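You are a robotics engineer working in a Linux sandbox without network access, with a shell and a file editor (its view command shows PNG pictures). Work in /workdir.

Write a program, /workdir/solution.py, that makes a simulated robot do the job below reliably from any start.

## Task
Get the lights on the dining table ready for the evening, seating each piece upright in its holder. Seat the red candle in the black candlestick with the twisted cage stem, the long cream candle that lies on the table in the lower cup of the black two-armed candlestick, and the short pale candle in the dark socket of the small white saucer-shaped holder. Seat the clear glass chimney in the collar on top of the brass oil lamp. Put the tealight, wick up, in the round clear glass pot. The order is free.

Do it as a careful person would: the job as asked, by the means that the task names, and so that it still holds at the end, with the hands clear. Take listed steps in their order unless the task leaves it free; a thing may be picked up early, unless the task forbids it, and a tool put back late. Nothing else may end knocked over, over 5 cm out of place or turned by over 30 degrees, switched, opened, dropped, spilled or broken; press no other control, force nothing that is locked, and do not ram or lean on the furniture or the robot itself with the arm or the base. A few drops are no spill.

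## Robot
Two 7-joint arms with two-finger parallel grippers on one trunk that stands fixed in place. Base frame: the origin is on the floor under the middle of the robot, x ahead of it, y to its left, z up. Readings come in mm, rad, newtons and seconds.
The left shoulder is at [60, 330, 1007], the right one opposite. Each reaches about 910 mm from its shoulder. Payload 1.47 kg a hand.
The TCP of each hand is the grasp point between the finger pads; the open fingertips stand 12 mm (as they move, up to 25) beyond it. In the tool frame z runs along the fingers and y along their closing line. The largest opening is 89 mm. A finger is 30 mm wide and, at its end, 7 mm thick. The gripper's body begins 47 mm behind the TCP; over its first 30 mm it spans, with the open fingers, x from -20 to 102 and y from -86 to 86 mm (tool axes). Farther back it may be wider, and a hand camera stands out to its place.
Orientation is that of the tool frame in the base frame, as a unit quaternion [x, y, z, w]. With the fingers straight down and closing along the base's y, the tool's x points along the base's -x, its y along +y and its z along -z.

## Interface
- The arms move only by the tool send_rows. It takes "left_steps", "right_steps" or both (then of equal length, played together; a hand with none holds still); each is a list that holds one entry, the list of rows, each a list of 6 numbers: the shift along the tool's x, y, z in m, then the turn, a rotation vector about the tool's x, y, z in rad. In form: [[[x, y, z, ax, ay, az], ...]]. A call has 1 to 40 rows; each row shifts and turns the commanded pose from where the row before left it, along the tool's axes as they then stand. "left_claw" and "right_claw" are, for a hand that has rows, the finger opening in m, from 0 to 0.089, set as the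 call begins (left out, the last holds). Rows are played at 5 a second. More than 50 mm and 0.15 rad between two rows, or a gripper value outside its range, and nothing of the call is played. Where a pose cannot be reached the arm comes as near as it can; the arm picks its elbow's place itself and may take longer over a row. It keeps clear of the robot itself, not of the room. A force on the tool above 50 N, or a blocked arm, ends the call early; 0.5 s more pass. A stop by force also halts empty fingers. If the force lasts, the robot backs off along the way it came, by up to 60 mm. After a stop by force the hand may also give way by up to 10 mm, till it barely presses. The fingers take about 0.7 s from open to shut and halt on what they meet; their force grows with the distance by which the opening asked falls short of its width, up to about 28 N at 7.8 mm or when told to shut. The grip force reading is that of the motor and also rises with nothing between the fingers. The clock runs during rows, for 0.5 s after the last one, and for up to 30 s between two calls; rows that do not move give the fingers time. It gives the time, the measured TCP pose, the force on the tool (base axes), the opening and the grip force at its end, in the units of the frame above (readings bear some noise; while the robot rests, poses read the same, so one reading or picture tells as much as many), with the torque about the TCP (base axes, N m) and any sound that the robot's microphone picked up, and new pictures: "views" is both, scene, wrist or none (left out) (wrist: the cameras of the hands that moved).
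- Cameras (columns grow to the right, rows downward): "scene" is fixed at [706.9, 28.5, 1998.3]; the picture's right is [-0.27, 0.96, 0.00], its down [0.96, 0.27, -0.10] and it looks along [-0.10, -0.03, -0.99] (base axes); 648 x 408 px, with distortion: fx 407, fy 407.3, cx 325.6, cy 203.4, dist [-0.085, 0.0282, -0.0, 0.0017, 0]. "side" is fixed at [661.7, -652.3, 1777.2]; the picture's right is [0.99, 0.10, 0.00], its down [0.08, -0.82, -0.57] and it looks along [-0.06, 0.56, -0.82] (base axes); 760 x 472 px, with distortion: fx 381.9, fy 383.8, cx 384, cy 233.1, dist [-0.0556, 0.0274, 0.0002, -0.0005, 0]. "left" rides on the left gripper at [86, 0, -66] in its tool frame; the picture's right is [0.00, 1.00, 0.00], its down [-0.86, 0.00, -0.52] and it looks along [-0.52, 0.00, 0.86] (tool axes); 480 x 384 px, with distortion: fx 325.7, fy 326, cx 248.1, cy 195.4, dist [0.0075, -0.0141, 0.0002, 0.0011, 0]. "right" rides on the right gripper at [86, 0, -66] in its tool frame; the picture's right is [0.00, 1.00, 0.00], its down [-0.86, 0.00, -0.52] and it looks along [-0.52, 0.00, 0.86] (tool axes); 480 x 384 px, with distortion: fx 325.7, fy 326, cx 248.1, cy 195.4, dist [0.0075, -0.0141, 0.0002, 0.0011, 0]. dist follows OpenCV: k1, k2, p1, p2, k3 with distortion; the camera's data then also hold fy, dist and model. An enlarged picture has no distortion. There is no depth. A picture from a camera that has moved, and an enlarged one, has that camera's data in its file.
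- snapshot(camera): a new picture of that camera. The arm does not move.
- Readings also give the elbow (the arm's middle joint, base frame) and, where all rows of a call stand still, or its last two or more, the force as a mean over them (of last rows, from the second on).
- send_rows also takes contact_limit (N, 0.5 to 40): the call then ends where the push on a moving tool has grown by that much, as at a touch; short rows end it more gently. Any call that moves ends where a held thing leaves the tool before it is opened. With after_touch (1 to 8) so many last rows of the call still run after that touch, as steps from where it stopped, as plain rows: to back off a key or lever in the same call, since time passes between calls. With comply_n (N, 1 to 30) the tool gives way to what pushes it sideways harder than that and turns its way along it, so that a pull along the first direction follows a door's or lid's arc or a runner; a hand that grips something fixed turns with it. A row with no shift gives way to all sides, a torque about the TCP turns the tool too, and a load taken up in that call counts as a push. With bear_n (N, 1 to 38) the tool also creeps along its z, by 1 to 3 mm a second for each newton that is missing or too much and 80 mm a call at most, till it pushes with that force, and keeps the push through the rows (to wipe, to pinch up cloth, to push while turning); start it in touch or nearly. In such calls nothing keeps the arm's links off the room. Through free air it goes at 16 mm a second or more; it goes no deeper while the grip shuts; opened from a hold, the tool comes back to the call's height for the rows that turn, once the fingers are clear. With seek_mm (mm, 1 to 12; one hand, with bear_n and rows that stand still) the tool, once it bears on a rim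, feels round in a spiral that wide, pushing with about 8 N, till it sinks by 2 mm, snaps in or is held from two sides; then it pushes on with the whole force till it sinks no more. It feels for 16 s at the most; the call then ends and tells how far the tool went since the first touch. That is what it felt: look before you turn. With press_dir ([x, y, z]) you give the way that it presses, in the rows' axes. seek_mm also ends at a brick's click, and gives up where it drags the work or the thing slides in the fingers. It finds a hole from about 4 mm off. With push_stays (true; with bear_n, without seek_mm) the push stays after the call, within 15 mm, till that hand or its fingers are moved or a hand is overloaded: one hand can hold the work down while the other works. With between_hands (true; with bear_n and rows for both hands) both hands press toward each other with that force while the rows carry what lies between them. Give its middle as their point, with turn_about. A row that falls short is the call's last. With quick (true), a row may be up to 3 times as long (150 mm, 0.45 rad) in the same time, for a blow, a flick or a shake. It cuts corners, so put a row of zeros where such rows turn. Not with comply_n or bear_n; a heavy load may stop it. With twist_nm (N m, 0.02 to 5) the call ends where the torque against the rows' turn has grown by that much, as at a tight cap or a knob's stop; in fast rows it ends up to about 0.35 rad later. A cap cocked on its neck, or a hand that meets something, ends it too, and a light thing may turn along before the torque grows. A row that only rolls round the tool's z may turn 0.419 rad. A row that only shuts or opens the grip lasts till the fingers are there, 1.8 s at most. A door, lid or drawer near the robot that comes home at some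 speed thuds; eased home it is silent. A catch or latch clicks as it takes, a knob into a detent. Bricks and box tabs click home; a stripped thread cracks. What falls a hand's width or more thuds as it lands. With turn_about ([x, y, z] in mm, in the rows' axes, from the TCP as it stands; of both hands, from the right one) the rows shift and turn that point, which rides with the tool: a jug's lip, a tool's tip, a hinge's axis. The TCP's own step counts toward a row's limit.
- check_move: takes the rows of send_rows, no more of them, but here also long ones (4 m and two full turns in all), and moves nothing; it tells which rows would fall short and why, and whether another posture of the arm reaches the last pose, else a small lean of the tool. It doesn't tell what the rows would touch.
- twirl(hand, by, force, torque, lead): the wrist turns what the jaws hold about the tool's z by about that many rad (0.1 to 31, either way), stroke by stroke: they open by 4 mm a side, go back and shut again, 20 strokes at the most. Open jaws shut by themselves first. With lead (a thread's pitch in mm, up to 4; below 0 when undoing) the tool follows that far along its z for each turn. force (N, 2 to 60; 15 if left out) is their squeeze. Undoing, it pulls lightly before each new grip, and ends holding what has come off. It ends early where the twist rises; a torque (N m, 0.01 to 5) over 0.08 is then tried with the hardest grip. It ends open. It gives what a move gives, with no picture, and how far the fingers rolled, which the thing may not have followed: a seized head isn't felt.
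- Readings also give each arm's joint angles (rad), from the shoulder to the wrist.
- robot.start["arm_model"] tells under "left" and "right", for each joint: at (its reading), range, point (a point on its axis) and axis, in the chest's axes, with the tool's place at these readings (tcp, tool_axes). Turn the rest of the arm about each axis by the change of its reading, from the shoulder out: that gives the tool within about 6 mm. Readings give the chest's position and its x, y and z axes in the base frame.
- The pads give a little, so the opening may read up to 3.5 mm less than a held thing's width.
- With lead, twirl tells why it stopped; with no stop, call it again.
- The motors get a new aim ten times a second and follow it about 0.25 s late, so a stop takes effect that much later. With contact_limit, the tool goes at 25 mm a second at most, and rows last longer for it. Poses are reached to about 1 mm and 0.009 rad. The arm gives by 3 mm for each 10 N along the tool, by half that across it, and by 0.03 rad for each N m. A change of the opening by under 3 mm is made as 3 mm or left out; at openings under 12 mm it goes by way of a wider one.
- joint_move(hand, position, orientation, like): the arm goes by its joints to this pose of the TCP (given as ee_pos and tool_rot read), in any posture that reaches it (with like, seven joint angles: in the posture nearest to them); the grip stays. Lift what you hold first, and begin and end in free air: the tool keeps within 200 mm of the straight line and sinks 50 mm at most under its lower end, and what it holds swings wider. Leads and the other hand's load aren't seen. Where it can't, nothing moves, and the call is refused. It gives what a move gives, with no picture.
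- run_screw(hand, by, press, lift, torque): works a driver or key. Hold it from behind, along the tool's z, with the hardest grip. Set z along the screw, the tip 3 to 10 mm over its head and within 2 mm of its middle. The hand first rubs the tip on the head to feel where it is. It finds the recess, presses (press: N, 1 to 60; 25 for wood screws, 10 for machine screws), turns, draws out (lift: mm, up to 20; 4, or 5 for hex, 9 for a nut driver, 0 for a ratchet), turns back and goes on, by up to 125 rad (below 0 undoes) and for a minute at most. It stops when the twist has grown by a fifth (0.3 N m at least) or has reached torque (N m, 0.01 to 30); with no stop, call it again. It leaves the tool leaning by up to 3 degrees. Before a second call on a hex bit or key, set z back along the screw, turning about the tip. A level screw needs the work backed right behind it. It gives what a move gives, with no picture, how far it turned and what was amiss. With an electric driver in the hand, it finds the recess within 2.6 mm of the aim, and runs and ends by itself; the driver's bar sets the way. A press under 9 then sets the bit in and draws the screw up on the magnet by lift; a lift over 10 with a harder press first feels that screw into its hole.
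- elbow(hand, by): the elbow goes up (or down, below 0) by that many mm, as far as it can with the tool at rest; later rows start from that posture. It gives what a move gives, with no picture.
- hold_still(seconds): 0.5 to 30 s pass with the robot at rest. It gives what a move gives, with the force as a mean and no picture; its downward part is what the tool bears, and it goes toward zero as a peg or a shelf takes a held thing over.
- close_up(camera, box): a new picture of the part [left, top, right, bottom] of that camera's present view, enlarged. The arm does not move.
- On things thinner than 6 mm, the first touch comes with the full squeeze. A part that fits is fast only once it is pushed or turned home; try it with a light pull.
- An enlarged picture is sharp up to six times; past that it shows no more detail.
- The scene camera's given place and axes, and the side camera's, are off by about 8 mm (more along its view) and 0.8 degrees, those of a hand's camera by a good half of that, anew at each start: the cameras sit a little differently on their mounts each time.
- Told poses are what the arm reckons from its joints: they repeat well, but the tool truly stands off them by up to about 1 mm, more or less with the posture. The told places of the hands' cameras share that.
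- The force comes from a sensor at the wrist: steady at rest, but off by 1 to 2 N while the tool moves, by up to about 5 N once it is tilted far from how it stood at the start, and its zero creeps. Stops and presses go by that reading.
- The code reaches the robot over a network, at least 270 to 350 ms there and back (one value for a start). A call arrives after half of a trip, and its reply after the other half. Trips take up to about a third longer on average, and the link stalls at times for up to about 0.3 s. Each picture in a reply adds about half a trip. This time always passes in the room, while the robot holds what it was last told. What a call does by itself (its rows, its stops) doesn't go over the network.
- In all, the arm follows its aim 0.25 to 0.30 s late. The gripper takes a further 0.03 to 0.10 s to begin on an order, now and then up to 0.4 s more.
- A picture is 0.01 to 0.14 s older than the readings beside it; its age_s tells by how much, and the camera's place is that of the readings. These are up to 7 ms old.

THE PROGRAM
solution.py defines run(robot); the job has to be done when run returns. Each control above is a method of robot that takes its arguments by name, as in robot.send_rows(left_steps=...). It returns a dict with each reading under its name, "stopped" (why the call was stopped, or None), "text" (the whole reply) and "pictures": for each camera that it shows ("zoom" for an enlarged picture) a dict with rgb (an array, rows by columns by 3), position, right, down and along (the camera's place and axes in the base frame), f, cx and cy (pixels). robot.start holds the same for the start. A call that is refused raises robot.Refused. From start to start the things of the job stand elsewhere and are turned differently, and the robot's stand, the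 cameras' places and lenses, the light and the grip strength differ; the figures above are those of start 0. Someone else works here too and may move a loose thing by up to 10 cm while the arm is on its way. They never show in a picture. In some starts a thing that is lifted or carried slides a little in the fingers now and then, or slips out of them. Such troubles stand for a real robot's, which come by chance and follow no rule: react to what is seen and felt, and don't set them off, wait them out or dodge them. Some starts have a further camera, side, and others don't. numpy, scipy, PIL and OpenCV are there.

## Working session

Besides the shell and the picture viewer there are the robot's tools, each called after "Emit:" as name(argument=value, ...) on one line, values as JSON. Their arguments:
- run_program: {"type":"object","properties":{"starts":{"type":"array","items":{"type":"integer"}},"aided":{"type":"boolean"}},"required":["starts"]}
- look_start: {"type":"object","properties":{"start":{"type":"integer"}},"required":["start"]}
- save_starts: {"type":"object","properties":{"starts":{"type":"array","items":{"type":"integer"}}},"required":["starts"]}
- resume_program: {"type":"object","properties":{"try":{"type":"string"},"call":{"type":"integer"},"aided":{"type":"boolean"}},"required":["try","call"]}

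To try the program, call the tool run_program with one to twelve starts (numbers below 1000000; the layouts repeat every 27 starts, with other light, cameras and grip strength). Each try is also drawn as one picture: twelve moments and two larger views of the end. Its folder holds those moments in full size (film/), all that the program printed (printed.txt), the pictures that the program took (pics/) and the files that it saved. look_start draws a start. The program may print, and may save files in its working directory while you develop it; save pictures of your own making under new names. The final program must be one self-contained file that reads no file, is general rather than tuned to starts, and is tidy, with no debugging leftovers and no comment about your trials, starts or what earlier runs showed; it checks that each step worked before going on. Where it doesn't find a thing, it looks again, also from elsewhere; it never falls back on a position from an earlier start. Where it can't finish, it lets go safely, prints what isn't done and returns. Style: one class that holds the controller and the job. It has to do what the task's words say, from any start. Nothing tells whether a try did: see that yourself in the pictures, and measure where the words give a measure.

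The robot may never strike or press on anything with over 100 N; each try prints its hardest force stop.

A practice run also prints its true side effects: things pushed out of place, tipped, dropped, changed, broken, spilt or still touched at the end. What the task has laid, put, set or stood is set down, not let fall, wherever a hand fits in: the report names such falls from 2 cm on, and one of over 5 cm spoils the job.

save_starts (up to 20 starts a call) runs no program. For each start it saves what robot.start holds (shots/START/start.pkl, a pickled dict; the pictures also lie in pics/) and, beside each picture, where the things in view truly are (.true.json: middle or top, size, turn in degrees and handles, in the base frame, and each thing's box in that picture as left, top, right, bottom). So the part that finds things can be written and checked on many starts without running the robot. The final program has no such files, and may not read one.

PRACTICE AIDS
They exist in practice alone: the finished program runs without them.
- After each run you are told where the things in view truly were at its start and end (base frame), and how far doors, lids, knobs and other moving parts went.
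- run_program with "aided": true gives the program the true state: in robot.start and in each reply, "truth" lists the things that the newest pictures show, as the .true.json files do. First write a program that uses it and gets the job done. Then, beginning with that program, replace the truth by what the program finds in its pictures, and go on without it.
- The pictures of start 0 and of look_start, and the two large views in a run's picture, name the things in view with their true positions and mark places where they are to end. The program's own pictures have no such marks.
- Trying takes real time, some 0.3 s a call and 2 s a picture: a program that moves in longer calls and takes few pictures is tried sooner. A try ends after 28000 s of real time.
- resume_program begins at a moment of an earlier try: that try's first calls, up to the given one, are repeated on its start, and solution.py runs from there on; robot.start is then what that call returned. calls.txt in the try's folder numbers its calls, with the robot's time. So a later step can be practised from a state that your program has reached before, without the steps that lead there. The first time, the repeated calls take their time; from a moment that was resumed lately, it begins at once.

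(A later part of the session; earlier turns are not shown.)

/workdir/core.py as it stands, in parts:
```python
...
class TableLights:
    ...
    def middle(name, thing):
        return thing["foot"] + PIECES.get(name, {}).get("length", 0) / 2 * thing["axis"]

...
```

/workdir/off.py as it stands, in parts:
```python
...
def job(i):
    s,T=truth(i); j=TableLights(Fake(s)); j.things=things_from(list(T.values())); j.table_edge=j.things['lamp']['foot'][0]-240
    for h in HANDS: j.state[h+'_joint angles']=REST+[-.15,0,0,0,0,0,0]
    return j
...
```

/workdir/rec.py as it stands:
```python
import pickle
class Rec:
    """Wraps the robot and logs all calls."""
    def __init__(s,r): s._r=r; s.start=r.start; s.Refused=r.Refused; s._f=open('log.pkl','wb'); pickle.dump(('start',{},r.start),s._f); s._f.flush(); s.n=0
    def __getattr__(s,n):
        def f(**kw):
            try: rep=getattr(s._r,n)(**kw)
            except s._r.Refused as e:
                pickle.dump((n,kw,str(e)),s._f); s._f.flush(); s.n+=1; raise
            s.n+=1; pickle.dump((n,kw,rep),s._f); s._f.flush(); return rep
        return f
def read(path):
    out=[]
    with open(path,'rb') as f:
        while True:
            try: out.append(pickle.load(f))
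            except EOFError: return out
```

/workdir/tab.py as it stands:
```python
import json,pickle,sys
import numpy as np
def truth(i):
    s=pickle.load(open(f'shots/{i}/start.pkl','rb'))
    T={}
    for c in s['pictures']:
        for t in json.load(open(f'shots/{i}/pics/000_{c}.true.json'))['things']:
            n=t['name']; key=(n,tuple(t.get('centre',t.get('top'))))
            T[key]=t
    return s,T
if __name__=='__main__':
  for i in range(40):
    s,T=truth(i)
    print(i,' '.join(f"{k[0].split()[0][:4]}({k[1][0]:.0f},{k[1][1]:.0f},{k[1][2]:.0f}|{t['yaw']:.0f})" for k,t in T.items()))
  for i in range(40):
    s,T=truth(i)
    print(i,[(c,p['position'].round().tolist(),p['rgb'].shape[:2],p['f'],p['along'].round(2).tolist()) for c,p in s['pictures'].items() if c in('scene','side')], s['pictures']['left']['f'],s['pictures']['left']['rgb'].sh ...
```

```bash
cd /workdir && cat src/3a_view.py src/3b_cal.py src/3d_survey.py
```

```text
    # ---------------------------------------------------------------- pictures

    def make_view(self, camera, picture):
        """A picture with its lens, its told place and the pixels that the robot itself hides."""
        left, _, right = np.linalg.svd(np.column_stack([picture[key] for key in ("right", "down", "along")]))
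        rgb = cv2.GaussianBlur(picture["rgb"].astype(np.float32), (0, 0), 0.7)
        view = dict(camera=camera, told=(np.array(picture["position"], float), left @ right), rgb=rgb,
                    focal=np.array([picture["f"], picture.get("fy", picture["f"])]),
                    centre=np.array([picture["cx"], picture["cy"]]), dist=picture.get("dist", np.zeros(5)),
                    log=np.log(rgb + 6), hidden=np.zeros(rgb.shape[:2], np.uint8),
                    loads={load["name"]: self.carried(hand) for hand, load in self.held.items() if load})
        view = self.corrected(view, self.mounts[camera])
        for hand in HANDS:
            if hand == camera:
                self.hide_fingers(view, hand)
                continue
            centres, radii = self.arm_spheres(hand, self.joints(hand), self.gap(hand), None)
            for centre, radius in zip(centres[0], radii):
                if (centre - view["at"]) @ view["axes"][:, 2] > 2 * radius:
                    self.paint(view, view["hidden"], centre + 1.15 * radius * self.ring(12) @ view["axes"].T)
        return view

    @staticmethod
    def corrected(view, mount):
        """The view with the camera shifted and turned from its told place, along its own axes."""
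        at, axes = view["told"]
        return dict(view, at=at + axes @ mount[:3], axes=axes @ turned(mount[3:]))

    @staticmethod
    def tool_of(view):
        at, axes = view["told"]
        axes = axes @ LENS_AXES.T
        return at - axes @ LENS, axes

    @staticmethod
    def ring(count):
        angles = np.arange(count) * 2 * np.pi / count
        return np.column_stack([np.cos(angles), np.sin(angles), np.zeros(count)])

    @staticmethod
    def project(view, points):
        local = (points - view["at"]) @ view["axes"]
        flat = local[..., :2] / np.maximum(local[..., 2:], 5)
        if np.any(view["dist"]):
            k1, k2, p1, p2 = view["dist"][:4]
            square = np.minimum((flat ** 2).sum(-1, keepdims=True), 1.5)
            flat = flat * (1 + k1 * square + k2 * square ** 2 + 2 * flat.clip(-2, 2) @ [[p2], [p1]]) + square * [p2, p1]
        return flat * view["focal"] + view["centre"]

    def paint(self, view, mask, points):
        """Mark the convex hull of these points in a mask."""
        points = points[(points - view["at"]) @ view["axes"][:, 2] > 10]
        if len(points) > 2:
            pixels = self.project(view, points).clip(-3000, 3000).round().astype(np.int32)
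            cv2.fillConvexPoly(mask, cv2.convexHull(pixels), 1)

    def hide_fingers(self, view, hand):
        tcp, axes = self.tool_of(view)
        side, tip = self.gap(hand) / 2, fingertip(self.gap(hand))
        for sign in (1, -1):
            for ends in (((tip + 1.5, 9), (tip - 40, 15)), ((tip - 30, 24), (tip - 62, 48))):
                corners = [(x, sign * (side + y), z) for z, thick in ends for x in (-17, 17) for y in (-1, thick)]
                self.paint(view, view["hidden"], tcp + np.array(corners) @ axes.T)

    def photograph(self, camera, around=None):
        """A new view from a camera, enlarged to the part that holds these points if any are given."""
        if around is None:
            picture = self.call("snapshot", camera=camera)["pictures"][camera]
        else:
            whole = self.lenses[camera]
            if camera in HANDS:
                tcp, axes = self.pose(camera)
                whole = self.corrected(dict(whole, told=(tcp + axes @ LENS, axes @ LENS_AXES)), self.mounts[camera])
            size = np.array(whole["rgb"].shape[1::-1])
            pixels = self.project(whole, np.array(around)).clip(0, size)
            half = np.maximum(np.ptp(pixels, axis=0) / 2, size / 10)
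            middle = ((pixels.min(0) + pixels.max(0)) / 2).clip(half, size - half)
            box = [int(edge) for edge in (*(middle - half), *(middle + half))]
            picture = self.call("close_up", camera=camera, box=box)["pictures"]["zoom"]
        view = self.make_view(camera, picture)
        if camera in HANDS:
            tcp, axes = self.tool_of(view)
            twist = Rotation.from_matrix(axes) * Rotation.from_quat(self.state[camera + "_tool_rot"]).inv()
            self.bias[camera] = (tcp - self.state[camera + "_ee_pos"], twist.as_matrix())
        return view

    @staticmethod
    def sample(image, pixels):
        """The image's values at an array of pixel places."""
        flat = pixels.reshape(-1, 2).astype(np.float32)
        padded = np.resize(flat, (len(flat) // 1024 + 1, 1024, 2))
        values = cv2.remap(image, padded, None, cv2.INTER_LINEAR, borderMode=cv2.BORDER_CONSTANT)
        return values.reshape(-1, *image.shape[2:])[:len(flat)].reshape(pixels.shape[:-1] + image.shape[2:])

    def table_points(self, low, high, step):
        x, y = np.meshgrid(np.arange(low[0], high[0], step), np.arange(low[1], high[1], step), indexing="ij")
        return np.stack([x, y, np.full(x.shape, self.table)], -1)

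    # ---------------------------------------------------------------- calibration

    def finger_misfit(self, views):
        """The camera mount that the open fingers' outline suggests, and its misfit in pixels as a function."""
        side, lines = self.gap(views[0]["camera"]) / 2, []
        for s in (1, -1):
            lines += [((-14.9, s * side, 8), (-14.9, s * side, -8), (-1, 0, 0), 14),
                      ((-11, s * side, 12.1), (11, s * side, 12.1), (0, 0, 1), 14),
                      ((15.9, s * (side + 2), 11.6), (15.9, s * (side + 4.5), 11.6), (0, 0, 1), 4),
                      ((15.9, s * (side + 6.75), 9), (15.9, s * (side + 6.75), 0), (0, s, 0), 10)]
        points = np.vstack([np.linspace(a, b, count) for a, b, _, count in lines])
        along = np.vstack([np.tile(unit(np.subtract(b, a)), (count, 1)) for a, b, _, count in lines])
        outward = np.vstack([np.tile(out, (count, 1)) for _, _, out, count in lines])
        across = unit(np.cross(along, points - LENS))
        across *= np.sign((across * outward).sum(1, keepdims=True))
        lens, mount = dict(views[0], told=(LENS, LENS_AXES)), np.zeros(6)
        for reach in (30, 14, 6, 2):
            pixels = self.project(self.corrected(lens, mount), points)
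            normals = unit(self.project(self.corrected(lens, mount), points + across) - pixels)
            seen = [self.nearest_edges(view, pixels, normals, np.full(len(points), DARK), reach) for view in views]
            found, strength = map(np.array, zip(*seen))

            def misfit(mount, found=found, normals=normals, clear=strength > 0.6):
                return ((self.project(self.corrected(lens, mount), points) - found) * normals).sum(2)[clear]

            mount = least_squares(lambda m: np.r_[misfit(m), m / MOUNT_SPREAD * 0.7], mount, x_scale=MOUNT_SPREAD,
                                  loss="soft_l1" if reach > 10 else "cauchy", f_scale=max(0.3, reach / 10)).x
        return mount, misfit

    def grain(self, view, points):
        """The table's fine grain at these points, and where it is bare wood."""
        pixels = self.project(view, points)
        shade = self.sample(view["log"][..., :2].mean(2), pixels)
        fine = cv2.GaussianBlur(shade, (0, 0), 1.0) - cv2.GaussianBlur(shade, (0, 0), 4)
        seen = self.sample(1.0 - view["hidden"].astype(np.float32), pixels) > 0.99
        hue = self.sample(view["log"][..., 1] - view["log"][..., 0], pixels)
        wood = np.abs(cv2.GaussianBlur(hue, (0, 0), 1.5) - np.median(hue[seen])) < 0.15
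        return fine, cv2.erode((seen & wood).astype(np.uint8), np.ones((7, 7)))

    def match_grain(self, views, pairs, reach):
        """Patches of the table that pairs of views both show: the two views, the two rays and a weight."""
        step, half = 1.25, 14
        points = self.table_points((500, -620), (1000, 620), step)
        grains = [self.grain(view, points) for view in views]
        span, matches = half + reach, []
        for i, j in pairs:
            (fine, wood), (other, other_wood) = grains[i], grains[j]
            shared = cv2.blur((wood & other_wood).astype(np.float32), (2 * half + 1,) * 2) > 0.97
            for a, b in np.argwhere(shared[span:-span:20, span:-span:20]) * 20 + span:
                likeness = cv2.matchTemplate(other[a - span:a + span + 1, b - span:b + span + 1],
                                             fine[a - half:a + half + 1, b - half:b + half + 1], cv2.TM_CCOEFF_NORMED)
                row, column = np.unravel_index(likeness.argmax(), likeness.shape)
                if likeness.max() < 0.7 or min(row, column) < 1 or max(row, column) >= 2 * reach:
                    continue
                s = likeness[row - 1:row + 2, column - 1:column + 2].astype(float)
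                cross = (s[2, 2] + s[0, 0] - s[0, 2] - s[2, 0]) / 4
                bend = -np.array([[s[2, 1] + s[0, 1] - 2 * s[1, 1], cross], [cross, s[1, 2] + s[1, 0] - 2 * s[1, 1]]])
                if np.linalg.eigvalsh(bend)[0] < 0.006:
                    continue
                slope = np.array([s[2, 1] - s[0, 1], s[1, 2] - s[1, 0]]) / 2
                offset = step * (np.array([row, column]) - reach + np.linalg.solve(bend, slope))
                matches.append((i, j, (points[a, b] - views[i]["at"]) @ views[i]["axes"],
                                (points[a, b] + [*offset, 0] - views[j]["at"]) @ views[j]["axes"],
                                np.linalg.cholesky(bend / (1.03 - s[1, 1])).T / step))
        return [np.array(column) for column in zip(*matches)]

    def grain_misfit(self, views, matches, mounts, table):
        """How far matched rays miss each other on the table, and its slopes by each view's mount and the height."""
        first, second, rays, other_rays, weights = matches
        placed = [self.corrected(view, mount) for view, mount in zip(views, mounts)]
        at, axes = (np.array([view[key] for view in placed]) for key in ("at", "axes"))
        error, slopes = np.zeros((len(first), 2)), np.zeros((len(first), 2, mounts.size + 1))
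        for sign, index, local in ((1, first, rays), (-1, second, other_rays)):
            ray = np.einsum("nij,nj->ni", axes[index], local)
            stretch = (table - at[index, 2:]) / ray[:, 2:]
            error += sign * (at[index] + stretch * ray)[:, :2]
            slant = ray[:, :2] / ray[:, 2:]
            by_shift = axes[index, :2] - slant[..., None] * axes[index, 2:]
            by_mount = np.concatenate([by_shift, np.cross((stretch * local)[:, None], by_shift)], 2)
            for k in range(6):
                slopes[np.arange(len(first)), :, 6 * index + k] = sign * by_mount[..., k]
            slopes[..., -1] += sign * slant
        return np.einsum("nij,nj->ni", weights, error).ravel(), (weights @ slopes).reshape(2 * len(first), -1)

    def calibrate(self, views):
        """Find the cameras' true mounts and the table's height from the fingers and the table's grain.

        The unknowns are the three mounts, each view's own small error and the table's height.
        """
        cameras = (*HANDS, "scene")
        owner = np.array([cameras.index(view["camera"]) for view in views])
        near, far = np.flatnonzero(owner < 2), np.flatnonzero(owner == 2)
        mounts, fingers = zip(*(self.finger_misfit([view for view in views if view["camera"] == hand])
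                                for hand in HANDS))
        spread = np.r_[MOUNT_SPREAD, MOUNT_SPREAD, 2.5 * MOUNT_SPREAD, np.tile(POSE_SPREAD, len(views)), 10]
        x = np.r_[np.concatenate(mounts), np.zeros(len(spread) - 12)]
        to_views = np.kron(np.hstack([np.eye(3)[owner], np.diag(owner < 2)]), np.eye(6))
        to_views = np.block([[to_views, 0 * to_views[:, :1]], [np.eye(len(x))[-1]]])
        table = self.table
        for near_reach, far_reach in ((7, 32), (3, 8), (3, 3)):
            parts = [self.match_grain(placed, pairs, reach)
                     for placed in [[self.corrected(*pair) for pair in zip(views, (to_views @ x)[:-1].reshape(-1, 6))]]
                     for pairs, reach in (([(i, j) for i in near for j in near if i < j], near_reach),
                                          ([(i, j) for i in near for j in far], far_reach))]
            if not parts[0]:
                break
            matches = [np.concatenate(column) for column in zip(*filter(None, parts))]
            for loose in np.geomspace(far_reach / 2, 0.4, 12):
                error, slopes = self.grain_misfit(views, matches, (to_views @ x)[:-1].reshape(-1, 6), table + x[-1])
                slopes = slopes @ to_views * spread
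                for k, misfit in enumerate(fingers):
                    part = slice(6 * k, 6 * k + 6)
                    rows = np.zeros((len(misfit(x[part])), len(x)))
                    rows[:, part] = np.column_stack([misfit(x[part] + step) - misfit(x[part])
                                                     for step in np.diag(MOUNT_SPREAD * 1e-3)]) / 1e-3
                    error, slopes = np.r_[error, misfit(x[part])], np.vstack([slopes, rows])
                weight = 10 / (1 + (error / loose) ** 2)
                x = x - spread * np.linalg.solve(slopes.T * weight @ slopes + np.eye(len(x)),
                                                 slopes.T * weight @ error + x / spread)
            self.table = table + x[-1]
        self.mounts = dict(zip(cameras, x[:18].reshape(3, 6)))
        self.debug = x[18:-1].reshape(-1, 6), len(matches[0]), np.median(np.abs(error))
        return [self.corrected(*pair) for pair in zip(views, (to_views @ x)[:-1].reshape(-1, 6))]

    def find_table_edge(self, views):
        """The x of the table's near edge: where the floor's red gives way to wood."""
        points = self.table_points((400, -400), (700, 400), 2)
        hues = []
        for view in views:
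            pixels = self.project(view, points)
            seen = self.sample(1 - view["hidden"].astype(np.float32), pixels) > 0.99
            hue = self.sample(view["log"][..., 1] - view["log"][..., 0], pixels)
            hues.append(((hue[4:] - hue[:-4]).clip(-0.2, 0.2) * seen[4:] * seen[:-4]).sum(1))
        return points[np.sum(hues, 0).argmax() + 2, 0, 0]
    def camera_pose(self, at, aim, down):
        """The tool pose that puts the hand's camera there, looking at a point, with the picture's down that way."""
        along, down, right = tool_frame(np.subtract(aim, at), down).T[[2, 0, 1]]
        axes = np.column_stack([-right, down, along]) @ LENS_AXES.T
        return at - axes @ LENS, axes

    def overview(self):
        """Two enlarged views of the table from the scene camera."""
        return [self.photograph("scene", [(x, y, self.table) for x in (470, 1020) for y in span])
                for span in ((-620, 60), (-120, 560))]

    def survey(self, shift):
        """Views of the whole work area from the empty hands and from above."""
        views = []
        hands = [hand for hand in HANDS if not self.held[hand]]
        for hand in hands:
            self.park(hand)
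        for hand in hands:
            side = 1 if hand == "left" else -1
            self.set_fingers(hand, 89)
            for at, aim, roll in SURVEY:
                pose = self.camera_pose(np.add(at, shift) * (1, side, 1),
                                        (*np.add(aim, shift[:2]) * (1, side), self.table),
                                        -heading(side * np.radians(roll)))
                joints, cost = self.postures(hand, [pose])
                if np.isfinite(cost[0]):
                    self.travel(hand, joints[0])
                    views.append(self.photograph(hand))
            self.park(hand)
        return views + self.overview()

    def look_around(self, wanted):
        """Survey the table, from other places again while one of these things is not found."""
        for shift in SURVEY_SHIFTS:
            views = self.survey(shift)
            if not self.things:
                views = self.calibrate(views)
                self.table_edge = self.find_table_edge(views)
            self.watch(views)
            for name in (name for name in CLEAR if name in self.doubted):
                thing = self.orient(name, self.find(name, views)[1], views)
                if not thing and name in self.handled:
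                    thing = self.find_in_holder(name, views)
                if thing:
                    self.put(name, thing)
                    self.judge(name)
            if self.doubted.isdisjoint(wanted):
                break

    def find_in_holder(self, name, views, hand=None):
        """A piece's pose in its holder, or None if the views do not show it there."""
        if PIECES.get(name, {}).get("holder") not in self.things:
            return None
        seat, length = self.seat_of(name), PIECES[name]["length"]
        steps = np.array(list(product(np.arange(-33, 34, 3.0), repeat=2))) @ np.eye(3)[:2]
        feet, axes = np.tile(seat, (len(steps), 1)), unit(UP + steps * 1.5 / length * (name != "tealight"))
        if name == "tealight":
            feet += steps
        guess = dict(foot=seat, axis=UP, way=UP)
        masks = [self.usable(view, name, seat) for view in views]
        scores = self.score(views, masks, self.visible_edges(name, guess), feet, axes, axes, 4)[0]
        best = (scores - np.minimum(2 * np.hypot(*axes[:, :2].T), 0.15)).argmax()
        score, seen, thing = self.refine(name, dict(guess, foot=feet[best], axis=axes[best]), views, hand, loose=True)
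        self.debug = score, seen, thing
        return thing if score > 0.3 and seen > 0.5 and self.in_holder(name, thing) else None

    def judge(self, name):
        """Count a piece as seated only while it is known to stand upright in its holder."""
        thing = self.things[name]
        if self.in_holder(name, thing) and thing["axis"][2] > np.cos(np.radians(15 if name == "tealight" else 8)):
            self.seated.add(name)
        else:
            self.seated.discard(name)

    def watch(self, views):
        """Follow up any thing that the views show to have left its place."""
        for name in self.standing(*self.seated, *self.doubted):
            score, seen = self.rate(name, self.things[name], views)
            if seen > 0.5 and score < 0.7 * CLEAR[name]:
                other_score, other = self.find(name, views, self.middle(name, self.things[name]))
                if other_score > score + 0.25 and (other := self.orient(name, other, views)):
                    self.put(name, other)

    def measure(self, hand, views):
        """Find how the load sits in the fingers and where its holder is; gives whether both were seen.

        The views are the hand's own and one from the side. Between the pads the load can only slide along
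        and across its axis and swing about the closing line.
        """
        load, (tcp, axes) = self.held[hand], self.pose(hand)
        name, piece = load["name"], self.carried(hand)
        holder = PIECES[name]["holder"]
        reach = (tcp - piece["foot"]) @ piece["axis"]
        across = np.cross(axes[:, 1], piece["axis"])
        edges, stand, top = self.raised_edges(name), self.things[holder], self.edges[holder]
        top = top[np.abs(top[:, 1] - HOLDERS[holder]["seat"]) < 40]
        masks = [self.usable(view, name, tcp, holder) for view in views]
        holder_masks = [self.usable(view, holder, self.seat_of(name)) for view in views]

        def slid(x):
            axis = piece["axis"] @ turned(x[..., 2:3] * axes[:, 1] + x[..., 4:5] * across).swapaxes(-1, -2)
            grip = piece["foot"] + reach * piece["axis"] + x[..., 1:2] * across + x[..., 3:4] * axes[:, 1]
            return grip - (reach + x[..., :1]) * axis, axis

        def likeness(slides, views, widths):
            feet, tilts = slid(slides)
            return np.mean([self.score([view], [mask], edges, feet, tilts, tilts, width)[0]
                            for view, mask, width in zip(views, masks, widths)], 0)

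        def oddity(slides):
            return 0.05 * np.minimum(np.linalg.norm(slides[:, :3] / (8, 6, 0.1), axis=1), 2)

        slides = np.array(list(product(np.arange(-30, 31, 2), np.arange(-12, 13, 3), np.arange(-0.45, 0.46, 0.03),
                                       [0], [0])))
        scores = likeness(slides, views, (1.0, 2.5)) - oddity(slides)
        guess, results = np.zeros(5), []
        for _ in range(4):
            parts = [(edges, masks, lambda x, guess=guess: (*slid(guess + x[:5]), UP, x[5])),
                     (top, holder_masks, lambda x: (stand["foot"] + x[6:9], UP, stand["way"], x[9]))]
            x, shares, righted = self.fit(views, parts, [4, 4, 0.04, 0.3, 0.004, 0.2, 3, 3, 2, 0.1], hand)
            slide = (guess + x[:5])[None]
            results.append(((likeness(slide, righted, (0.7, 1.5)) - oddity(slide))[0], shares[1], slide[0], x[6:9]))
            scores[np.linalg.norm((slides - guess)[:, :3] / (5, 5, 0.08), axis=1) < 1] = -1
            guess = slides[scores.argmax()]
        score, share, slide, shift = max(results, key=lambda result: result[0])
        self.debug = results, score, share, slide, shift
        if score < 0.3 or share < 0.2:
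            return False
        foot, axis = slid(slide)
        load.update(foot=axes.T @ (foot - tcp), axis=axes.T @ axis)
        self.put(holder, dict(stand, foot=stand["foot"] + shift))
        return True
```

```bash
cd /workdir && cat src/3c_find.py; cat off.py dev.py
```

```text
    # ---------------------------------------------------------------- outlines

    @staticmethod
    def edge_points(name):
        """A table of the points that may lie on a thing's outline.

        Columns: radius, height, angle, the slopes of the faces below and above, how many of those two must
        face the camera, the offset of the part, and its kind. A row with -1 faces lies on a side, and its
        angle tells which.
        """
        rows, flat = [], 30.0

        def add_ring(radius, height, below, above, faces, offset, kind):
            count = int(np.clip(radius, 14, 48))
            rows.extend((radius, height, 2 * np.pi * (k + 0.5) / count, below, above, faces, offset, kind)
                        for k in range(count))

        for kind, profile, offset in (part for part in SHAPES[name] if part[0] is not None):
            slopes = [(r1 - r0) / (z1 - z0) for (r0, z0), (r1, z1) in zip(profile, profile[1:])]
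            for (radius, height), below, above in zip(profile, [flat] + slopes, slopes + [-flat]):
                if below > above:
                    add_ring(radius, height, below, above, 1, offset, kind)
            for a, b, slope in zip(profile, profile[1:], slopes):
                count = int((b[1] - a[1]) / 6)
                rows.extend((*(np.array(a) + (k + 0.5) / count * np.subtract(b, a)), side, slope, slope, -1,
                             offset, kind) for k in range(count) for side in (1, -1))
        for radius, height, slope, facing in GLASS_RIMS.get(name, []):
            add_ring(radius, height, slope, slope, 2 * facing, 0, THROUGH_GLASS)
        return np.array(rows)

    @staticmethod
    def outline(view, edges, feet, axes, ways):
        """For rows of poses: each edge point, its outward direction across the view, and whether it is an edge."""
        radius, height, angle, below, above, faces, offset = edges[:, :7].T
        axis = axes[:, None]
        base = feet[:, None] + offset[:, None] * ways[:, None]
        to_camera = view["at"] - base
        level = (to_camera * axis).sum(2)
        to_camera = to_camera - level[..., None] * axis
        distance = np.linalg.norm(to_camera, axis=2) + 1e-6
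        toward = to_camera / distance[..., None]
        beside = np.cross(axis, toward)
        level = level - height
        graze = (radius + below * level) / distance
        side = faces < 0
        angle = np.where(side, angle * np.arccos(graze.clip(-1, 1)), angle)
        cos, sin = np.cos(angle)[..., None], np.sin(angle)[..., None]
        radial = cos * toward + sin * beside
        points = base + height[:, None] * axis + radius[:, None] * radial
        facing = sum(distance * cos[..., 0] - radius - slope * level > 0 for slope in (below, above))
        rise = sum(slope / np.hypot(1, slope) for slope in (below, above)) * (faces == 1)
        spread = sum(1 / np.hypot(1, slope) for slope in (below, above))
        tangent = np.where(side[:, None], axis + below[:, None] * radial, cos * beside - sin * toward)
        across = unit(np.cross(tangent, points - view["at"]))
        across *= np.sign((across * (spread[:, None] * radial - rise[:, None] * axis)).sum(2, keepdims=True))
        valid = np.where(side, np.abs(graze) < 0.98, facing == faces)
        if np.any(edges[:, 7] == THICK_GLASS):
            girth, waist = edges[radius.argmax(), :2]
            part = (height - waist) / np.where(np.abs(level) < 1, 1, -level)
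            crossing = (1 - part[..., None]) * radius[:, None] * radial + (part * distance)[..., None] * toward
            valid &= (edges[:, 7] == THROUGH_GLASS) | (radius == girth) | (np.linalg.norm(crossing, axis=2) > girth)
        return points, across, valid

    def carried(self, hand, pose=None):
        """A hand's load as a thing in the base frame."""
        (tcp, axes), load = pose or self.pose(hand), self.held[hand]
        return dict(foot=tcp + axes @ load["foot"], axis=axes @ load["axis"], way=UP)

    def usable(self, view, name, at=None, behind=None):
        """The part of a view that is not taken up by the robot or by another thing, nearer than a point if given."""
        taken = view["hidden"].copy()
        depth = np.inf if at is None else np.linalg.norm(at - view["at"]) + 30
        for other, thing in {**self.things, **view["loads"]}.items():
            if other in (name, behind, "pot", "chimney"):
                continue
            frame = tool_frame(thing["axis"], thing["axis"][[1, 2, 0]] + [0.3, 0, 0])
            for _, profile, offset in SHAPES[other]:
                rings = np.vstack([self.ring(16) * (radius + 1.5) + height * UP for radius, height in profile])
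                points = thing["foot"] + offset * thing["way"] + rings @ frame.T
                if np.linalg.norm(points - view["at"], axis=1).min() < depth:
                    self.paint(view, taken, points)
        return 1 - taken.astype(np.float32)

    @staticmethod
    def evidence(inside, step, kinds):
        """How well the colours inside edges, and their steps from outside, agree with these kinds of edge."""
        agreement = (step * STEPS[kinds.astype(int)]).sum(-1)
        if np.any(kinds >= GLASS):
            tinted = np.maximum(np.abs(step[..., 0] - step[..., 1]) / 0.16, np.abs(step[..., 0]) / 0.8)
            return agreement * (3 - 2 * tinted).clip(0, 1)
        if np.any(kinds == WAX):
            pale = np.minimum((inside[..., 1] - inside[..., 0] + 0.24) / 0.1, (inside[..., 1] - 4) / 0.3)
            return agreement + pale.clip(0, 1) * np.maximum(4 * np.linalg.norm(step, axis=-1) - agreement, 0)
        if np.any(kinds == BRASS):
            return np.where(kinds == BRASS, 2.5 * np.linalg.norm(step, axis=-1), agreement)
        return agreement

    def score(self, views, masks, edges, feet, axes, ways, width):
        """For rows of poses, how clearly the views show this outline (1 at best), and how many outlines they see."""
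        total, count, full = np.zeros((3, len(feet)))
        for view, mask in zip(views, masks):
            ends = self.project(view, feet + axes * np.percentile(edges[:, 1], [0, 50, 100])[:, None, None])
            near = np.flatnonzero((np.abs(ends / mask.shape[::-1] - 0.5) < 0.7).all(2).any(0))
            for part in np.array_split(near, len(near) // 2000 + 1) if len(near) else []:
                points, across, valid = self.outline(view, edges, feet[part], axes[part], ways[part])
                inner, outer = (self.project(view, points + sign * width * across) for sign in (-1, 1))
                seen = valid & (self.sample(mask, inner) + self.sample(mask, outer) > 1.99)
                inside, outside = self.sample(view["log"], inner), self.sample(view["log"], outer)
                total[part] += (self.evidence(inside, inside - outside, edges[:, 7]).clip(-1, 1) * seen).sum(1)
                count[part] += seen.sum(1)
                full[part] = np.maximum(full[part], valid.sum(1))
        return total / np.maximum(count, 0.45 * full * len(views) ** 0.5 + 1), count / np.maximum(full, 1)

    def nearest_edges(self, view, pixels, normals, kinds, reach):
        """The clearest edge along each normal within reach, and its strength."""
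        offsets = np.arange(-reach - 1.5, reach + 1.6, 0.5)
        profile = self.sample(view["rgb"], pixels[:, None] + offsets[:, None] * normals[:, None]) + 6
        level = np.sqrt(profile.min(1, keepdims=True) * profile.max(1, keepdims=True))
        strength = self.evidence(np.log(profile[:, :-4]), (profile[:, :-4] - profile[:, 4:]) / level, kinds[:, None])
        offsets = offsets[2:-2]
        peaks = (strength[:, 1:-1] >= strength[:, :-2]) & (strength[:, 1:-1] >= strength[:, 2:])
        best = (peaks * (np.tanh(strength / 2) * np.exp(-0.5 * (offsets / reach) ** 2))[:, 1:-1]).argmax(1) + 1
        before, peak, after = (strength[np.arange(len(best)), best + k] for k in (-1, 0, 1))
        shift = offsets[best] + 0.25 * ((after - before) / np.maximum(2 * peak - before - after, 1e-6)).clip(-1, 1)
        return pixels + shift[:, None] * normals, np.where((peak >= before) & (peak >= after), peak, 0)

    def fit(self, views, parts, spread, hand=None, reaches=(5, 2.5, 1.2, 1.2)):
        """Adjust poses to the edges in the views, in the frame of this hand's camera if a hand is named.

        Each part is (edge table, masks, build), where build turns a vector of adjustments, each expected
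        within its spread, into (foot, axis, way, swell). Each view may also be a little out of place.
        Gives the adjustments, for each part the share of its outline that was found, and the views put right.
        """
        count = len(spread)
        slack = [0.25 if view["camera"] == hand else 2.5 if hand else 0.8 for view in views]
        spread = np.r_[spread, np.repeat(slack, 3)]

        def trace(k, edges, build, x):
            foot, axis, way, swell = build(x[:count] * spread[:count])
            foot = foot + slack[k] * x[count + 3 * k:count + 3 * k + 3]
            swollen = edges + np.eye(edges.shape[1])[0] * swell
            points, across, valid = self.outline(views[k], swollen, foot[None], axis[None], way[None])
            pixels = self.project(views[k], points[0])
            return pixels, self.project(views[k], points[0] + across[0]) - pixels, valid[0]

        x, shares = np.zeros(len(spread)), np.zeros(len(parts))
        for reach in reaches:
            errors, slopes, owners, expected = [], [], [], np.ones(len(parts))
            for (p, (edges, masks, build)), k in product(enumerate(parts), range(len(views))):
                pixels, normals, valid = trace(k, edges, build, x)
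                valid &= self.sample(masks[k], pixels + normals) + self.sample(masks[k], pixels - normals) > 1.99
                if valid.sum() < 6:
                    continue
                expected[p] += valid.sum()
                scale, normals = np.median(np.linalg.norm(normals[valid], axis=1)), unit(normals)
                found, strength = self.nearest_edges(views[k], pixels, normals, edges[:, 7], max(2, reach * scale))
                valid &= strength > 0.2
                weights = normals * np.sqrt(strength.clip(0, 1))[:, None] / np.hypot(0.4, 0.3 * scale)
                rows = np.zeros((len(pixels), len(x)))
                for i in (*range(count), *range(count + 3 * k, count + 3 * k + 3)):
                    moved = trace(k, edges, build, x + 1e-3 * np.eye(len(x))[i])[0]
                    rows[:, i] = ((moved - pixels) * weights).sum(1) / 1e-3
                errors.append(((pixels - found) * weights).sum(1)[valid])
                slopes.append(rows[valid])
                owners += [p] * valid.sum()
            if len(owners) < 10:
                return np.zeros(count), np.zeros(len(parts)), views
            errors, slopes, change = np.concatenate(errors), np.vstack(slopes), np.zeros(len(x))
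            for loose in np.geomspace(1.5 * reach, 1, 8):
                weight = 0.3 / (1 + ((errors + slopes @ change) / loose) ** 2)
                change = -np.linalg.solve(slopes.T * weight @ slopes + np.eye(len(x)), slopes.T * weight @ errors + x)
            x = x + change
            shares = np.bincount(owners, np.abs(errors + slopes @ change) < 2, len(parts)) / expected
        x = x * spread
        return x[:count], shares, [dict(view, at=view["at"] - shift)
                                   for view, shift in zip(views, x[count:].reshape(-1, 3))]

    # ---------------------------------------------------------------- finding things

    def resting(self, name, places, angles, lying):
        """Feet, axes and directions of a thing that stands or lies with its middle over these table points."""
        ways = np.column_stack([np.cos(angles), np.sin(angles), 0 * angles])
        if not lying:
            return places, np.tile(UP, (len(places), 1)), ways
        height, slope = PIECES[name]["lying"]
        axes = unit(ways + slope * UP)
        return places + height * UP - PIECES[name]["length"] / 2 * axes, axes, ways

    @staticmethod
    def middle(name, thing):
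        return thing["foot"] + PIECES.get(name, {}).get("length", 0) / 2 * thing["axis"]

    def search(self, name, views, low, high, lying):
        """The best-looking place of a thing on the table within a rectangle: (score, thing)."""
        edges, masks = self.edges[name], [self.usable(view, name) for view in views]

        def rate(places, angles, edges, width):
            return self.score(views, masks, edges, *self.resting(name, places, angles, lying), width)[0]

        places = self.table_points(np.maximum(low, (self.table_edge, -2000)), high, 6).reshape(-1, 3)
        for other in self.things:
            for x, y, radius, bottom, _ in self.cylinders(other) if other != name else []:
                if bottom < self.table + 5:
                    places = places[np.hypot(places[:, 0] - x, places[:, 1] - y) > min(radius, 50) + 4]
        if not len(places):
            return 0.0, None
        angles = np.zeros(len(places))
        if lying or name == "twin stick":
            core = edges[edges[:, 6] == 0]
            if lying:
                core = core[core[:, 5] < 0]
                core = core[np.abs(core[:, 1] - PIECES[name]["length"] / 2) < 40][::3]
            tried = np.arange(0, 2 * np.pi if name == "chimney" else np.pi, np.pi / 14) if lying else [0]
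            first = np.max([rate(places, angles + angle, core, 4) for angle in tried], 0)
            places = places[np.argsort(-first)[:150 if lying else 40]]
            turns = np.arange(0, 2 * np.pi if name in ("twin stick", "chimney") else np.pi, np.pi / 36)
            places, angles = np.repeat(places, len(turns), 0), np.tile(turns, len(places))
        scores = rate(places, angles, edges[::3] if len(edges) > 60 else edges, 4)
        picks = []
        for _ in range(6):
            picks.append(scores.argmax())
            scores[np.linalg.norm(places - places[picks[-1]], axis=1) < 15] = -1
        steps = np.arange(-4.5, 5, 1.5)
        nudges = np.array(list(product(steps, steps, (-0.03, 0, 0.03) if lying else (0,))))
        places = (places[picks][:, None] + nudges * [1, 1, 0]).reshape(-1, 3)
        angles = (angles[picks][:, None] + nudges[:, 2]).ravel()
        scores = rate(places, angles, edges, 2)
        best = scores.argmax()
        return scores[best], dict(zip(POSE, (part[best] for part in self.resting(name, places, angles, lying))))

    def nudged(self, name, thing, shift, turn):
        """A thing shifted, and turned about its middle."""
        axis, way = thing["axis"] @ turned(turn).T, thing["way"] @ turned(turn).T
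        return dict(foot=self.middle(name, thing) + shift - self.middle(name, dict(foot=0, axis=axis)),
                    axis=axis, way=way)

    def refine(self, name, thing, views, hand=None, loose=False):
        """A thing's pose adjusted to the views, flat on the table unless loose: (score, outlines seen, thing)."""
        def build(x):
            return *self.nudged(name, thing, x[:3], x[3:6]).values(), x[6]

        masks = [self.usable(view, name, thing["foot"]) for view in views]
        spread = [6, 6, 4, 0.08, 0.08, 0.08, 0.2] if loose else [6, 6, 1, 1e-5, 1e-5, 0.06, 0.2]
        x, _, views = self.fit(views, [(self.visible_edges(name, thing), masks, build)], spread, hand)
        rating = self.rate(name, self.nudged(name, thing, x[:3], x[3:6]), views)
        if not loose:
            x[2:5] = 0
        return *rating, self.nudged(name, thing, x[:3], x[3:6])

    def in_holder(self, name, thing):
        """Whether a piece's foot is within the rim of its holder."""
        holder = PIECES.get(name, {}).get("holder")
        if holder not in self.things:
            return False
        offset = thing["foot"] - self.things[holder]["foot"]
        return (np.hypot(*offset[:2]) < (45 if holder == "pot" else 10)
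                and HOLDERS[holder]["seat"] - 8 < offset[2] < HOLDERS[holder]["rim"])

    def raised_edges(self, name):
        """The edge table of a long piece that is not seen against the table."""
        edges = self.edges[name].copy()
        edges[edges[:, 7] == PALE, 7] = WAX
        return edges

    def visible_edges(self, name, thing):
        """A thing's edge table without what its holder hides."""
        if name == "tealight" or not self.in_holder(name, thing):
            return self.edges[name]
        return self.raised_edges(name)[self.edges[name][:, 1] > 25]

    def rate(self, name, thing, views):
        """How clearly the views show a thing in this pose, and how many of its outlines they see."""
        masks = [self.usable(view, name, thing["foot"]) for view in views]
        return np.ravel(self.score(views, masks, self.visible_edges(name, thing),
                                   *(thing[key][None] for key in POSE), 2))

    def wick_contrast(self, name, end, outward, views):
        """How clearly the views show a thin line that stands out from this end of a candle."""
        contrasts = [0.0]
        for view in views:
            across = unit(np.cross(outward, view["at"] - end))
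            points = end + np.arange(2, 6.1, 0.5)[:, None, None] * outward + np.arange(-5, 5.1, 0.5)[:, None] * across
            pixels = self.project(view, points)
            if self.sample(self.usable(view, name, end), pixels).min() > 0.99:
                shade = self.sample(view["log"], pixels)
                left, right = shade[:, 6:-6] - shade[:, :-12], shade[:, 6:-6] - shade[:, 12:]
                ridge = np.maximum(np.minimum(left, right), np.minimum(-left, -right))
                contrasts.append(np.median(ridge, 0).max())
        return np.mean(sorted(contrasts)[-2:])

    def wick_forward(self, name, thing, views):
        """The candle with its axis toward its wick, or None where the views do not tell."""
        top = thing["foot"] + PIECES[name]["length"] * thing["axis"]
        ahead = self.wick_contrast(name, top, thing["axis"], views)
        behind = self.wick_contrast(name, thing["foot"], -thing["axis"], views)
        if abs(ahead - behind) < 0.06 + 0.5 * min(ahead, behind):
            return None
        return thing if ahead > behind else dict(foot=top, axis=-thing["axis"], way=-thing["way"])

    def find(self, name, views, around=None, hand=None):
        """Look for a thing on the table, everywhere or around a point: (score, thing), or (0, None)."""
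        low, high = (self.table_edge, -600), (self.table_edge + 500, 560)
        if around is not None:
            low, high = around[:2] - 125, around[:2] + 125
        found = [(0.0, None)]
        for lying in PIECES.get(name, {}).get("rests", (False,)):
            score, thing = self.search(name, views, low, high, lying)
            if score > CLEAR[name]:
                found.append(self.refine(name, thing, views, hand)[::2])
                if found[-1][0] > CLEAR[name] + 0.15:
                    break
        return max((pair for pair in found if pair[0] > CLEAR[name] or not pair[1]), key=lambda pair: pair[0])

    def put(self, name, thing):
        """Note a thing's pose; a piece that is seated in it goes along."""
        for piece in self.seated:
            if PIECES[piece]["holder"] == name and name in self.things:
                self.things[piece]["foot"] = self.things[piece]["foot"] + thing["foot"] - self.things[name]["foot"]
        self.things[name] = thing
        self.doubted.discard(name)

    def relocate(self, name, views, hand=None):
        """Bring a thing's pose up to date; gives whether it has been moved."""
        old = self.things[name]
        score, seen, thing = self.refine(name, old, views, hand, loose=self.off_table(name, old))
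        if score < 0.9 or "candle" in name:
            other_score, other = self.find(name, views, self.middle(name, old), hand)
            if other_score > score + 0.08:
                score, thing = other_score, self.orient(name, other, views)
        if thing is None or score < 0.22 * min(seen, 1):
            if all(view["camera"] != "scene" for view in views):
                return self.relocate(name, views + self.overview(), hand)
            self.doubted.add(name)
            raise RuntimeError(f"the {name} is no longer where it was")
        self.put(name, thing)
        return (np.linalg.norm(thing["foot"] - old["foot"]) > 8
                or np.linalg.norm(thing["axis"] - old["axis"]) > 0.12)

    def off_table(self, name, thing):
        """Whether a piece rests on something else than the bare table."""
        if name not in PIECES:
            return False
        if thing["axis"][2] > 0.7:
            return abs(thing["foot"][2] - self.table) > 5
        return abs(self.middle(name, thing)[2] - self.table - PIECES[name]["lying"][0]) > 3

    def orient(self, name, thing, views):
        """A lying candle with its axis toward its wick, with a closer look if need be; None if that fails."""
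        if not thing or "candle" not in name or thing["axis"][2] > 0.7:
            return thing
        ends = [thing["foot"] + along * thing["axis"] + corner
                for along in (0, PIECES[name]["length"]) for corner in 25 * self.ring(4)]
        return (self.wick_forward(name, thing, views)
                or self.wick_forward(name, thing, [self.photograph("scene", ends)]))

import pickle,numpy as np,time,sys
from tab import truth
import core
from core import *
NAMES={'twisted candlestick socket':'twisted stick','twin candlestick low socket':'twin stick','candle':'short candle','chamberstick socket':'saucer','lamp chimney':'chimney','lamp gallery':'lamp','tealight':'tealight','glass pot':'pot'}
def things_from(T):
    out={}; sp=sorted([t for t in T if t['name']=='spare candle'],key=lambda t:t['centre'][0])
    for t in T:
        n=NAMES.get(t['name']) or (('red candle' if t is sp[0] else 'cream candle') if t['name']=='spare candle' else None)
        if n is None or (n=='pot' and 'top' not in t): continue
        if 'top' in t: out[n]=dict(foot=np.array([*t['top'][:2],760.]),axis=UP.copy())
        else:
            a=np.array([0,1.,0]) if t['tilt']>45 else UP.copy()
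            out[n]=dict(foot=np.array(t['centre'])-a*PIECES[n]['length']/2,axis=a)
            if t['tilt']<45: out[n]['foot'][2]=760
    if 'twin stick' in out: out['twin stick']['way']=unit([40,-36,0])
    return out
class Fake:
    Refused=ValueError
    def __init__(s,st): s.start=st
def job(i):
    s,T=truth(i); j=TableLights(Fake(s)); j.things=things_from(list(T.values())); j.table_edge=j.things['lamp']['foot'][0]-240
    for h in HANDS: j.state[h+'_joint angles']=REST+[-.15,0,0,0,0,0,0]
    return j
if __name__=='__main__':
  for i in map(int,sys.argv[1:]):
    j=job(i); print('start',i)
    for n in PIECES:
        t=time.time(); p=j.plan_job(n)
        if p:
            s=j.plan_seating(p[1],j.load_in(n,j.grasp(n,p[2])),p[3])
            print(f'  {n:13}',round(p[0],2),p[1],np.degrees(p[2][0]).round(),p[2][1],np.degrees(p[2][2]).round(),p[3].round(1),'|',round(s[0],2),np.degrees(s[1]).round(),s[2].round(1),round(time.time()-t,1))
        else: print('  ',n,None,round(time.time()-t,1))
        j.things[n]=dict(foot=j.seat_of(n),axis=UP.copy())
import sys,time,traceback,pickle
from core import *
from rec import Rec
from off import NAMES
np.set_printoptions(precision=2,suppress=True,linewidth=200)
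class Dev(TableLights):
    tru={}; t0=0
    def call(s,control,**kw):
        if not hasattr(s,'sf'): s.sf=open('states.pkl','wb')
        pickle.dump((s.robot.n+1,pickle.dumps({k:getattr(s,k) for k in ('things','held','mounts','bias','table','table_edge','seated','setbacks','doubted','handled')})),s.sf); s.sf.flush()
        r=super().call(control,**kw)
        if r.get('stopped'): s.pr('  stopped',control,r['stopped'][:75])
        if r.get('sound') or 'sound' in r['text'].lower(): s.pr('  SOUND',[l for l in r['text'].split('\n') if 'sound' in l.lower()])
        for t in r.get('truth') or []:
            n=NAMES.get(t['name'],t['name']); p=np.array(t.get('top',t.get('centre',[0,0,0])),float)
            if n=='spare candle': n='red candle' if np.linalg.norm(p-s.mid('red candle'))<np.linalg.norm(p-s.mid('cream candle')) else 'cream candle'
            if n not in CLEAR or (n=='pot' and 'top' not in t): continue
            if n in s.tru and n in s.things and n in s.standing() and s.state['t']>s.t0+.5 and np.linalg.norm(s.tru[n][0]-p)>4: s.pr('  TRUTH moved',n,s.tru[n][0],p,t.get('tilt',0),t.get('yaw',0))
            s.tru[n]=(p,t.get('tilt',0),t.get('yaw',0))
        return r
    def mid(s,n):
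        for h,l in s.held.items():
            if l and l['name']==n: return s.middle(n,s.carried(h))
        if n in s.things: return s.middle(n,s.things[n])
        return s.tru[n][0] if n in s.tru else np.array([0 if n=='red candle' else 1300,0,0])
    def dump(s,tag,views):
        from rp import draw
        T={**s.things,**{l['name']:s.carried(h) for h,l in s.held.items() if l}}
        cv2.imwrite(f'{tag}{s.robot.n:03}.jpg',np.hstack([draw(s,v,T) for v in views]))
    def pr(s,*a): print(f"[{s.robot.n} {s.state['t']:.0f}s]",*a,flush=True,file=s.out)
    out=None
    def step(s,name):
        try: return super().step(name)
        except RuntimeError as e: s.pr('!!',name,e); raise
    def err(s,n):
        if n not in s.tru or n not in s.things: return ''
        return (s.mid(n)+(HOLDERS[n]['seat']*UP if n in HOLDERS else 0)-s.tru[n][0]).round(1),s.tru[n][1]
    def relocate(s,n,views,hand=None):
        r=super().relocate(n,views,hand); s.pr(' relocate',n,r,np.array(s.refine(n,s.things[n],views,hand)[:2]),s.err(n)); return r
    def take(s,name,hand,style,joints):
        s.pr('take',name,hand,np.degrees(style[0]).round(),style[1],np.degrees(style[2]).round(),joints); r=super().take(name,hand,style,joints); s.pr(' took',r,s.gap(hand)); return r
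    def measure(s,hand,views):
        r=super().measure(hand,views); n=s.held[hand]['name']; res,sc,sh,sl,shift=s.debug
        s.pr(' measure',r,np.array([q[0] for q in res]),round(sh,2),sl[:3],shift,'| off',s.carried(hand)['foot']-s.seat_of(n),'err',*s.err(n),s.err(PIECES[n]['holder'])[0]); return r
    def lower(s,hand):
        r=super().lower(hand); s.pr(' lower',round(r,1),s.state[hand+'_contact_force']); return r
    def find_in_holder(s,n,views,hand=None):
        s.debug=None; r=super().find_in_holder(n,views,hand)
        if s.debug and (r or hand): sc,seen,t=s.debug; s.pr(' in_holder',n,bool(r),round(sc,2),round(seen,1),t['foot']-s.seat_of(n),t['axis'][:2],s.tru.get(n))
        return r
    def lay_down(s,hand): s.pr('lay down',hand); super().lay_down(hand)
    def look_around(s,w):
        super().look_around(w); s.t0=s.t0 or s.state['t']; s.pr('looked',round(s.table,1),s.table_edge,'missing',s.doubted)
    def plan_direct(s,*a):
        r=super().plan_direct(*a); s.pr('direct',a[0],r and (round(r[0],2),r[1])); return r
    def plan_relay(s,*a):
        r=super().plan_relay(*a); s.pr('relay',r and (round(r[0],2),r[1])); return r
def run(robot):
    Dev.tru={}; Dev.out=open('dev.txt','w'); Dev(Rec(robot)).run()
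```

```bash
cd /workdir && cat tab.py; ls shots | tr '\n' ' '; ls runs | tail -30 | tr '\n' ' '; cat > t18.py <<'E'
from off import *
np.set_printoptions(precision=0,suppress=True,linewidth=200)
for i in range(27):
    try: j=job(i)
    except Exception as e: print(i,'ERR',e); continue
    print(i,' '.join(f"{n[:5]}{j.middle(n,j.things[n])[:2]}" for n in ('pot','tealight','lamp','chimney','saucer','twisted stick','twin stick') if n in j.things))
E
python3 t18.py
```

```text
import json,pickle,sys
import numpy as np
def truth(i):
    s=pickle.load(open(f'shots/{i}/start.pkl','rb'))
    T={}
    for c in s['pictures']:
        for t in json.load(open(f'shots/{i}/pics/000_{c}.true.json'))['things']:
            n=t['name']; key=(n,tuple(t.get('centre',t.get('top'))))
            T[key]=t
    return s,T
if __name__=='__main__':
  for i in range(40):
    s,T=truth(i)
    print(i,' '.join(f"{k[0].split()[0][:4]}({k[1][0]:.0f},{k[1][1]:.0f},{k[1][2]:.0f}|{t['yaw']:.0f})" for k,t in T.items()))
  for i in range(40):
    s,T=truth(i)
    print(i,[(c,p['position'].round().tolist(),p['rgb'].shape[:2],p['f'],p['along'].round(2).tolist()) for c,p in s['pictures'].items() if c in('scene','side')], s['pictures']['left']['f'],s['pictures']['left']['rgb'].shape)
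0 1 10 11 12 13 14 15 16 17 18 19 2 20 21 22 23 24 25 26 27 28 29 3 30 31 32 33 34 35 36 37 38 39 4 5 6 7 8 9 009_start7 010_start0 011_start0 012_start0 013_start0 014_start0 014_start1 014_start2 014_start3 015_start0 015_start1 015_start2 015_start3 016_start3 017_start1 017_start3 017_start4 017_start5 017_start6 017_start7 018_start10 018_start11 018_start12 018_start13 018_start14 018_start15 018_start16 018_start17 018_start8 018_start9 0 pot[ 862. -274.] teali[ 764. -450.] lamp[740.   0.] chimn[647. 130.] sauce[710. 240.] twist[860. 300.] twin [834. 118.]
1 pot[ 871. -251.] teali[ 574. -297.] lamp[740.  50.] chimn[586. 191.] sauce[710. 290.] twist[860. 350.] twin [834. 168.]
2 pot[ 801. -354.] teali[ 599. -286.] lamp[740.   0.] chimn[693. 115.] sauce[710. 240.] twist[860. 300.] twin [834. 118.]
3 pot[ 860. -210.] teali[ 857. -319.] lamp[790.  50.] chimn[722. 174.] sauce[760. 290.] twist[910. 350.] twin [884. 167.]
4 pot[ 818. -257.] teali[ 809. -423.] lamp[740.   0.] chimn[643.  62.] sauce[710. 240.] twist[860. 300.] twin [834. 118.]
5 pot[ 860. -372.] teali[ 715. -338.] lamp[740.   0.] chimn[557. 147.] sauce[710. 240.] twist[860. 300.] twin [834. 118.]
6 pot[ 793. -188.] teali[ 811. -431.] lamp[740.   0.] chimn[586. 230.] sauce[710. 240.] twist[860. 300.] twin [834. 118.]
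7 pot[ 895. -338.] teali[ 788. -402.] lamp[740.   0.] chimn[740. 109.] sauce[710. 240.] twist[860. 300.] twin [834. 118.]
8 pot[ 784. -331.] teali[ 850. -480.] lamp[790.   0.] chimn[604. 219.] sauce[760. 240.] twist[910. 300.] twin [884. 117.]
9 pot[ 644. -317.] teali[ 646. -418.] lamp[740. -50.] chimn[660.  60.] sauce[710. 190.] twist[860. 250.] twin [834.  68.]
10 pot[ 887. -296.] teali[ 793. -136.] lamp[790.  50.] chimn[790. 163.] sauce[760. 290.] twist[910. 350.] twin [884. 167.]
11 pot[ 871. -250.] teali[ 630. -227.] lamp[740.  50.] chimn[690. 152.] sauce[710. 290.] twist[860. 350.] twin [834. 168.]
12 pot[ 833. -163.] teali[ 660. -299.] lamp[740.  50.] chimn[586. 183.] sauce[710. 290.] twist[860. 350.] twin [834. 168.]
13 pot[ 871. -384.] teali[ 606. -479.] lamp[740. -50.] chimn[544.  87.] sauce[710. 190.] twist[860. 250.] twin [834.  68.]
14 pot[ 820. -144.] teali[ 897. -369.] lamp[740.   0.] chimn[553. 188.] sauce[710. 240.] twist[860. 300.] twin [834. 118.]
15 pot[ 947. -209.] teali[ 646. -440.] lamp[ 740. -100.] chimn[588.  71.] sauce[710. 140.] twist[860. 200.] twin [834.  18.]
16 pot[ 811. -148.] teali[ 693. -382.] lamp[740.   0.] chimn[657.  99.] sauce[710. 240.] twist[860. 300.] twin [834. 118.]
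17 pot[ 831. -229.] teali[ 697. -328.] lamp[790.  50.] chimn[659. 182.] sauce[760. 290.] twist[910. 350.] twin [884. 167.]
18 pot[ 807. -389.] teali[ 557. -351.] lamp[740.   0.] chimn[701. 110.] sauce[710. 240.] twist[860. 300.] twin [834. 118.]
19 pot[ 820. -251.] teali[ 618. -451.] lamp[740.   0.] chimn[657. 104.] sauce[710. 240.] twist[860. 300.] twin [834. 118.]
20 pot[ 863. -372.] teali[ 686. -377.] lamp[790. -50.] chimn[680.  86.] sauce[760. 190.] twist[910. 250.] twin [884.  67.]
21 pot[ 844. -292.] teali[ 585. -456.] lamp[740. -50.] chimn[724.  69.] sauce[710. 190.] twist[860. 250.] twin [834.  68.]
22 pot[ 911. -177.] teali[ 613. -307.] lamp[790.  50.] chimn[760. 168.] sauce[760. 290.] twist[910. 350.] twin [884. 168.]
23 pot[ 831. -377.] teali[ 612. -210.] lamp[740.   0.] chimn[572. 207.] sauce[710. 240.] twist[860. 300.] twin [834. 118.]
24 pot[ 861. -228.] teali[ 581. -232.] lamp[740.  50.] chimn[584. 245.] sauce[710. 290.] twist[860. 350.] twin [834. 168.]
25 pot[ 910. -293.] teali[ 760. -100.] lamp[790.  50.] chimn[604. 190.] sauce[760. 290.] twist[910. 350.] twin [884. 167.]
26 pot[ 658. -358.] teali[ 768. -398.] lamp[740. -50.] chimn[723.  68.] sauce[710. 190.] twist[860. 250.] twin [834.  68.]
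```

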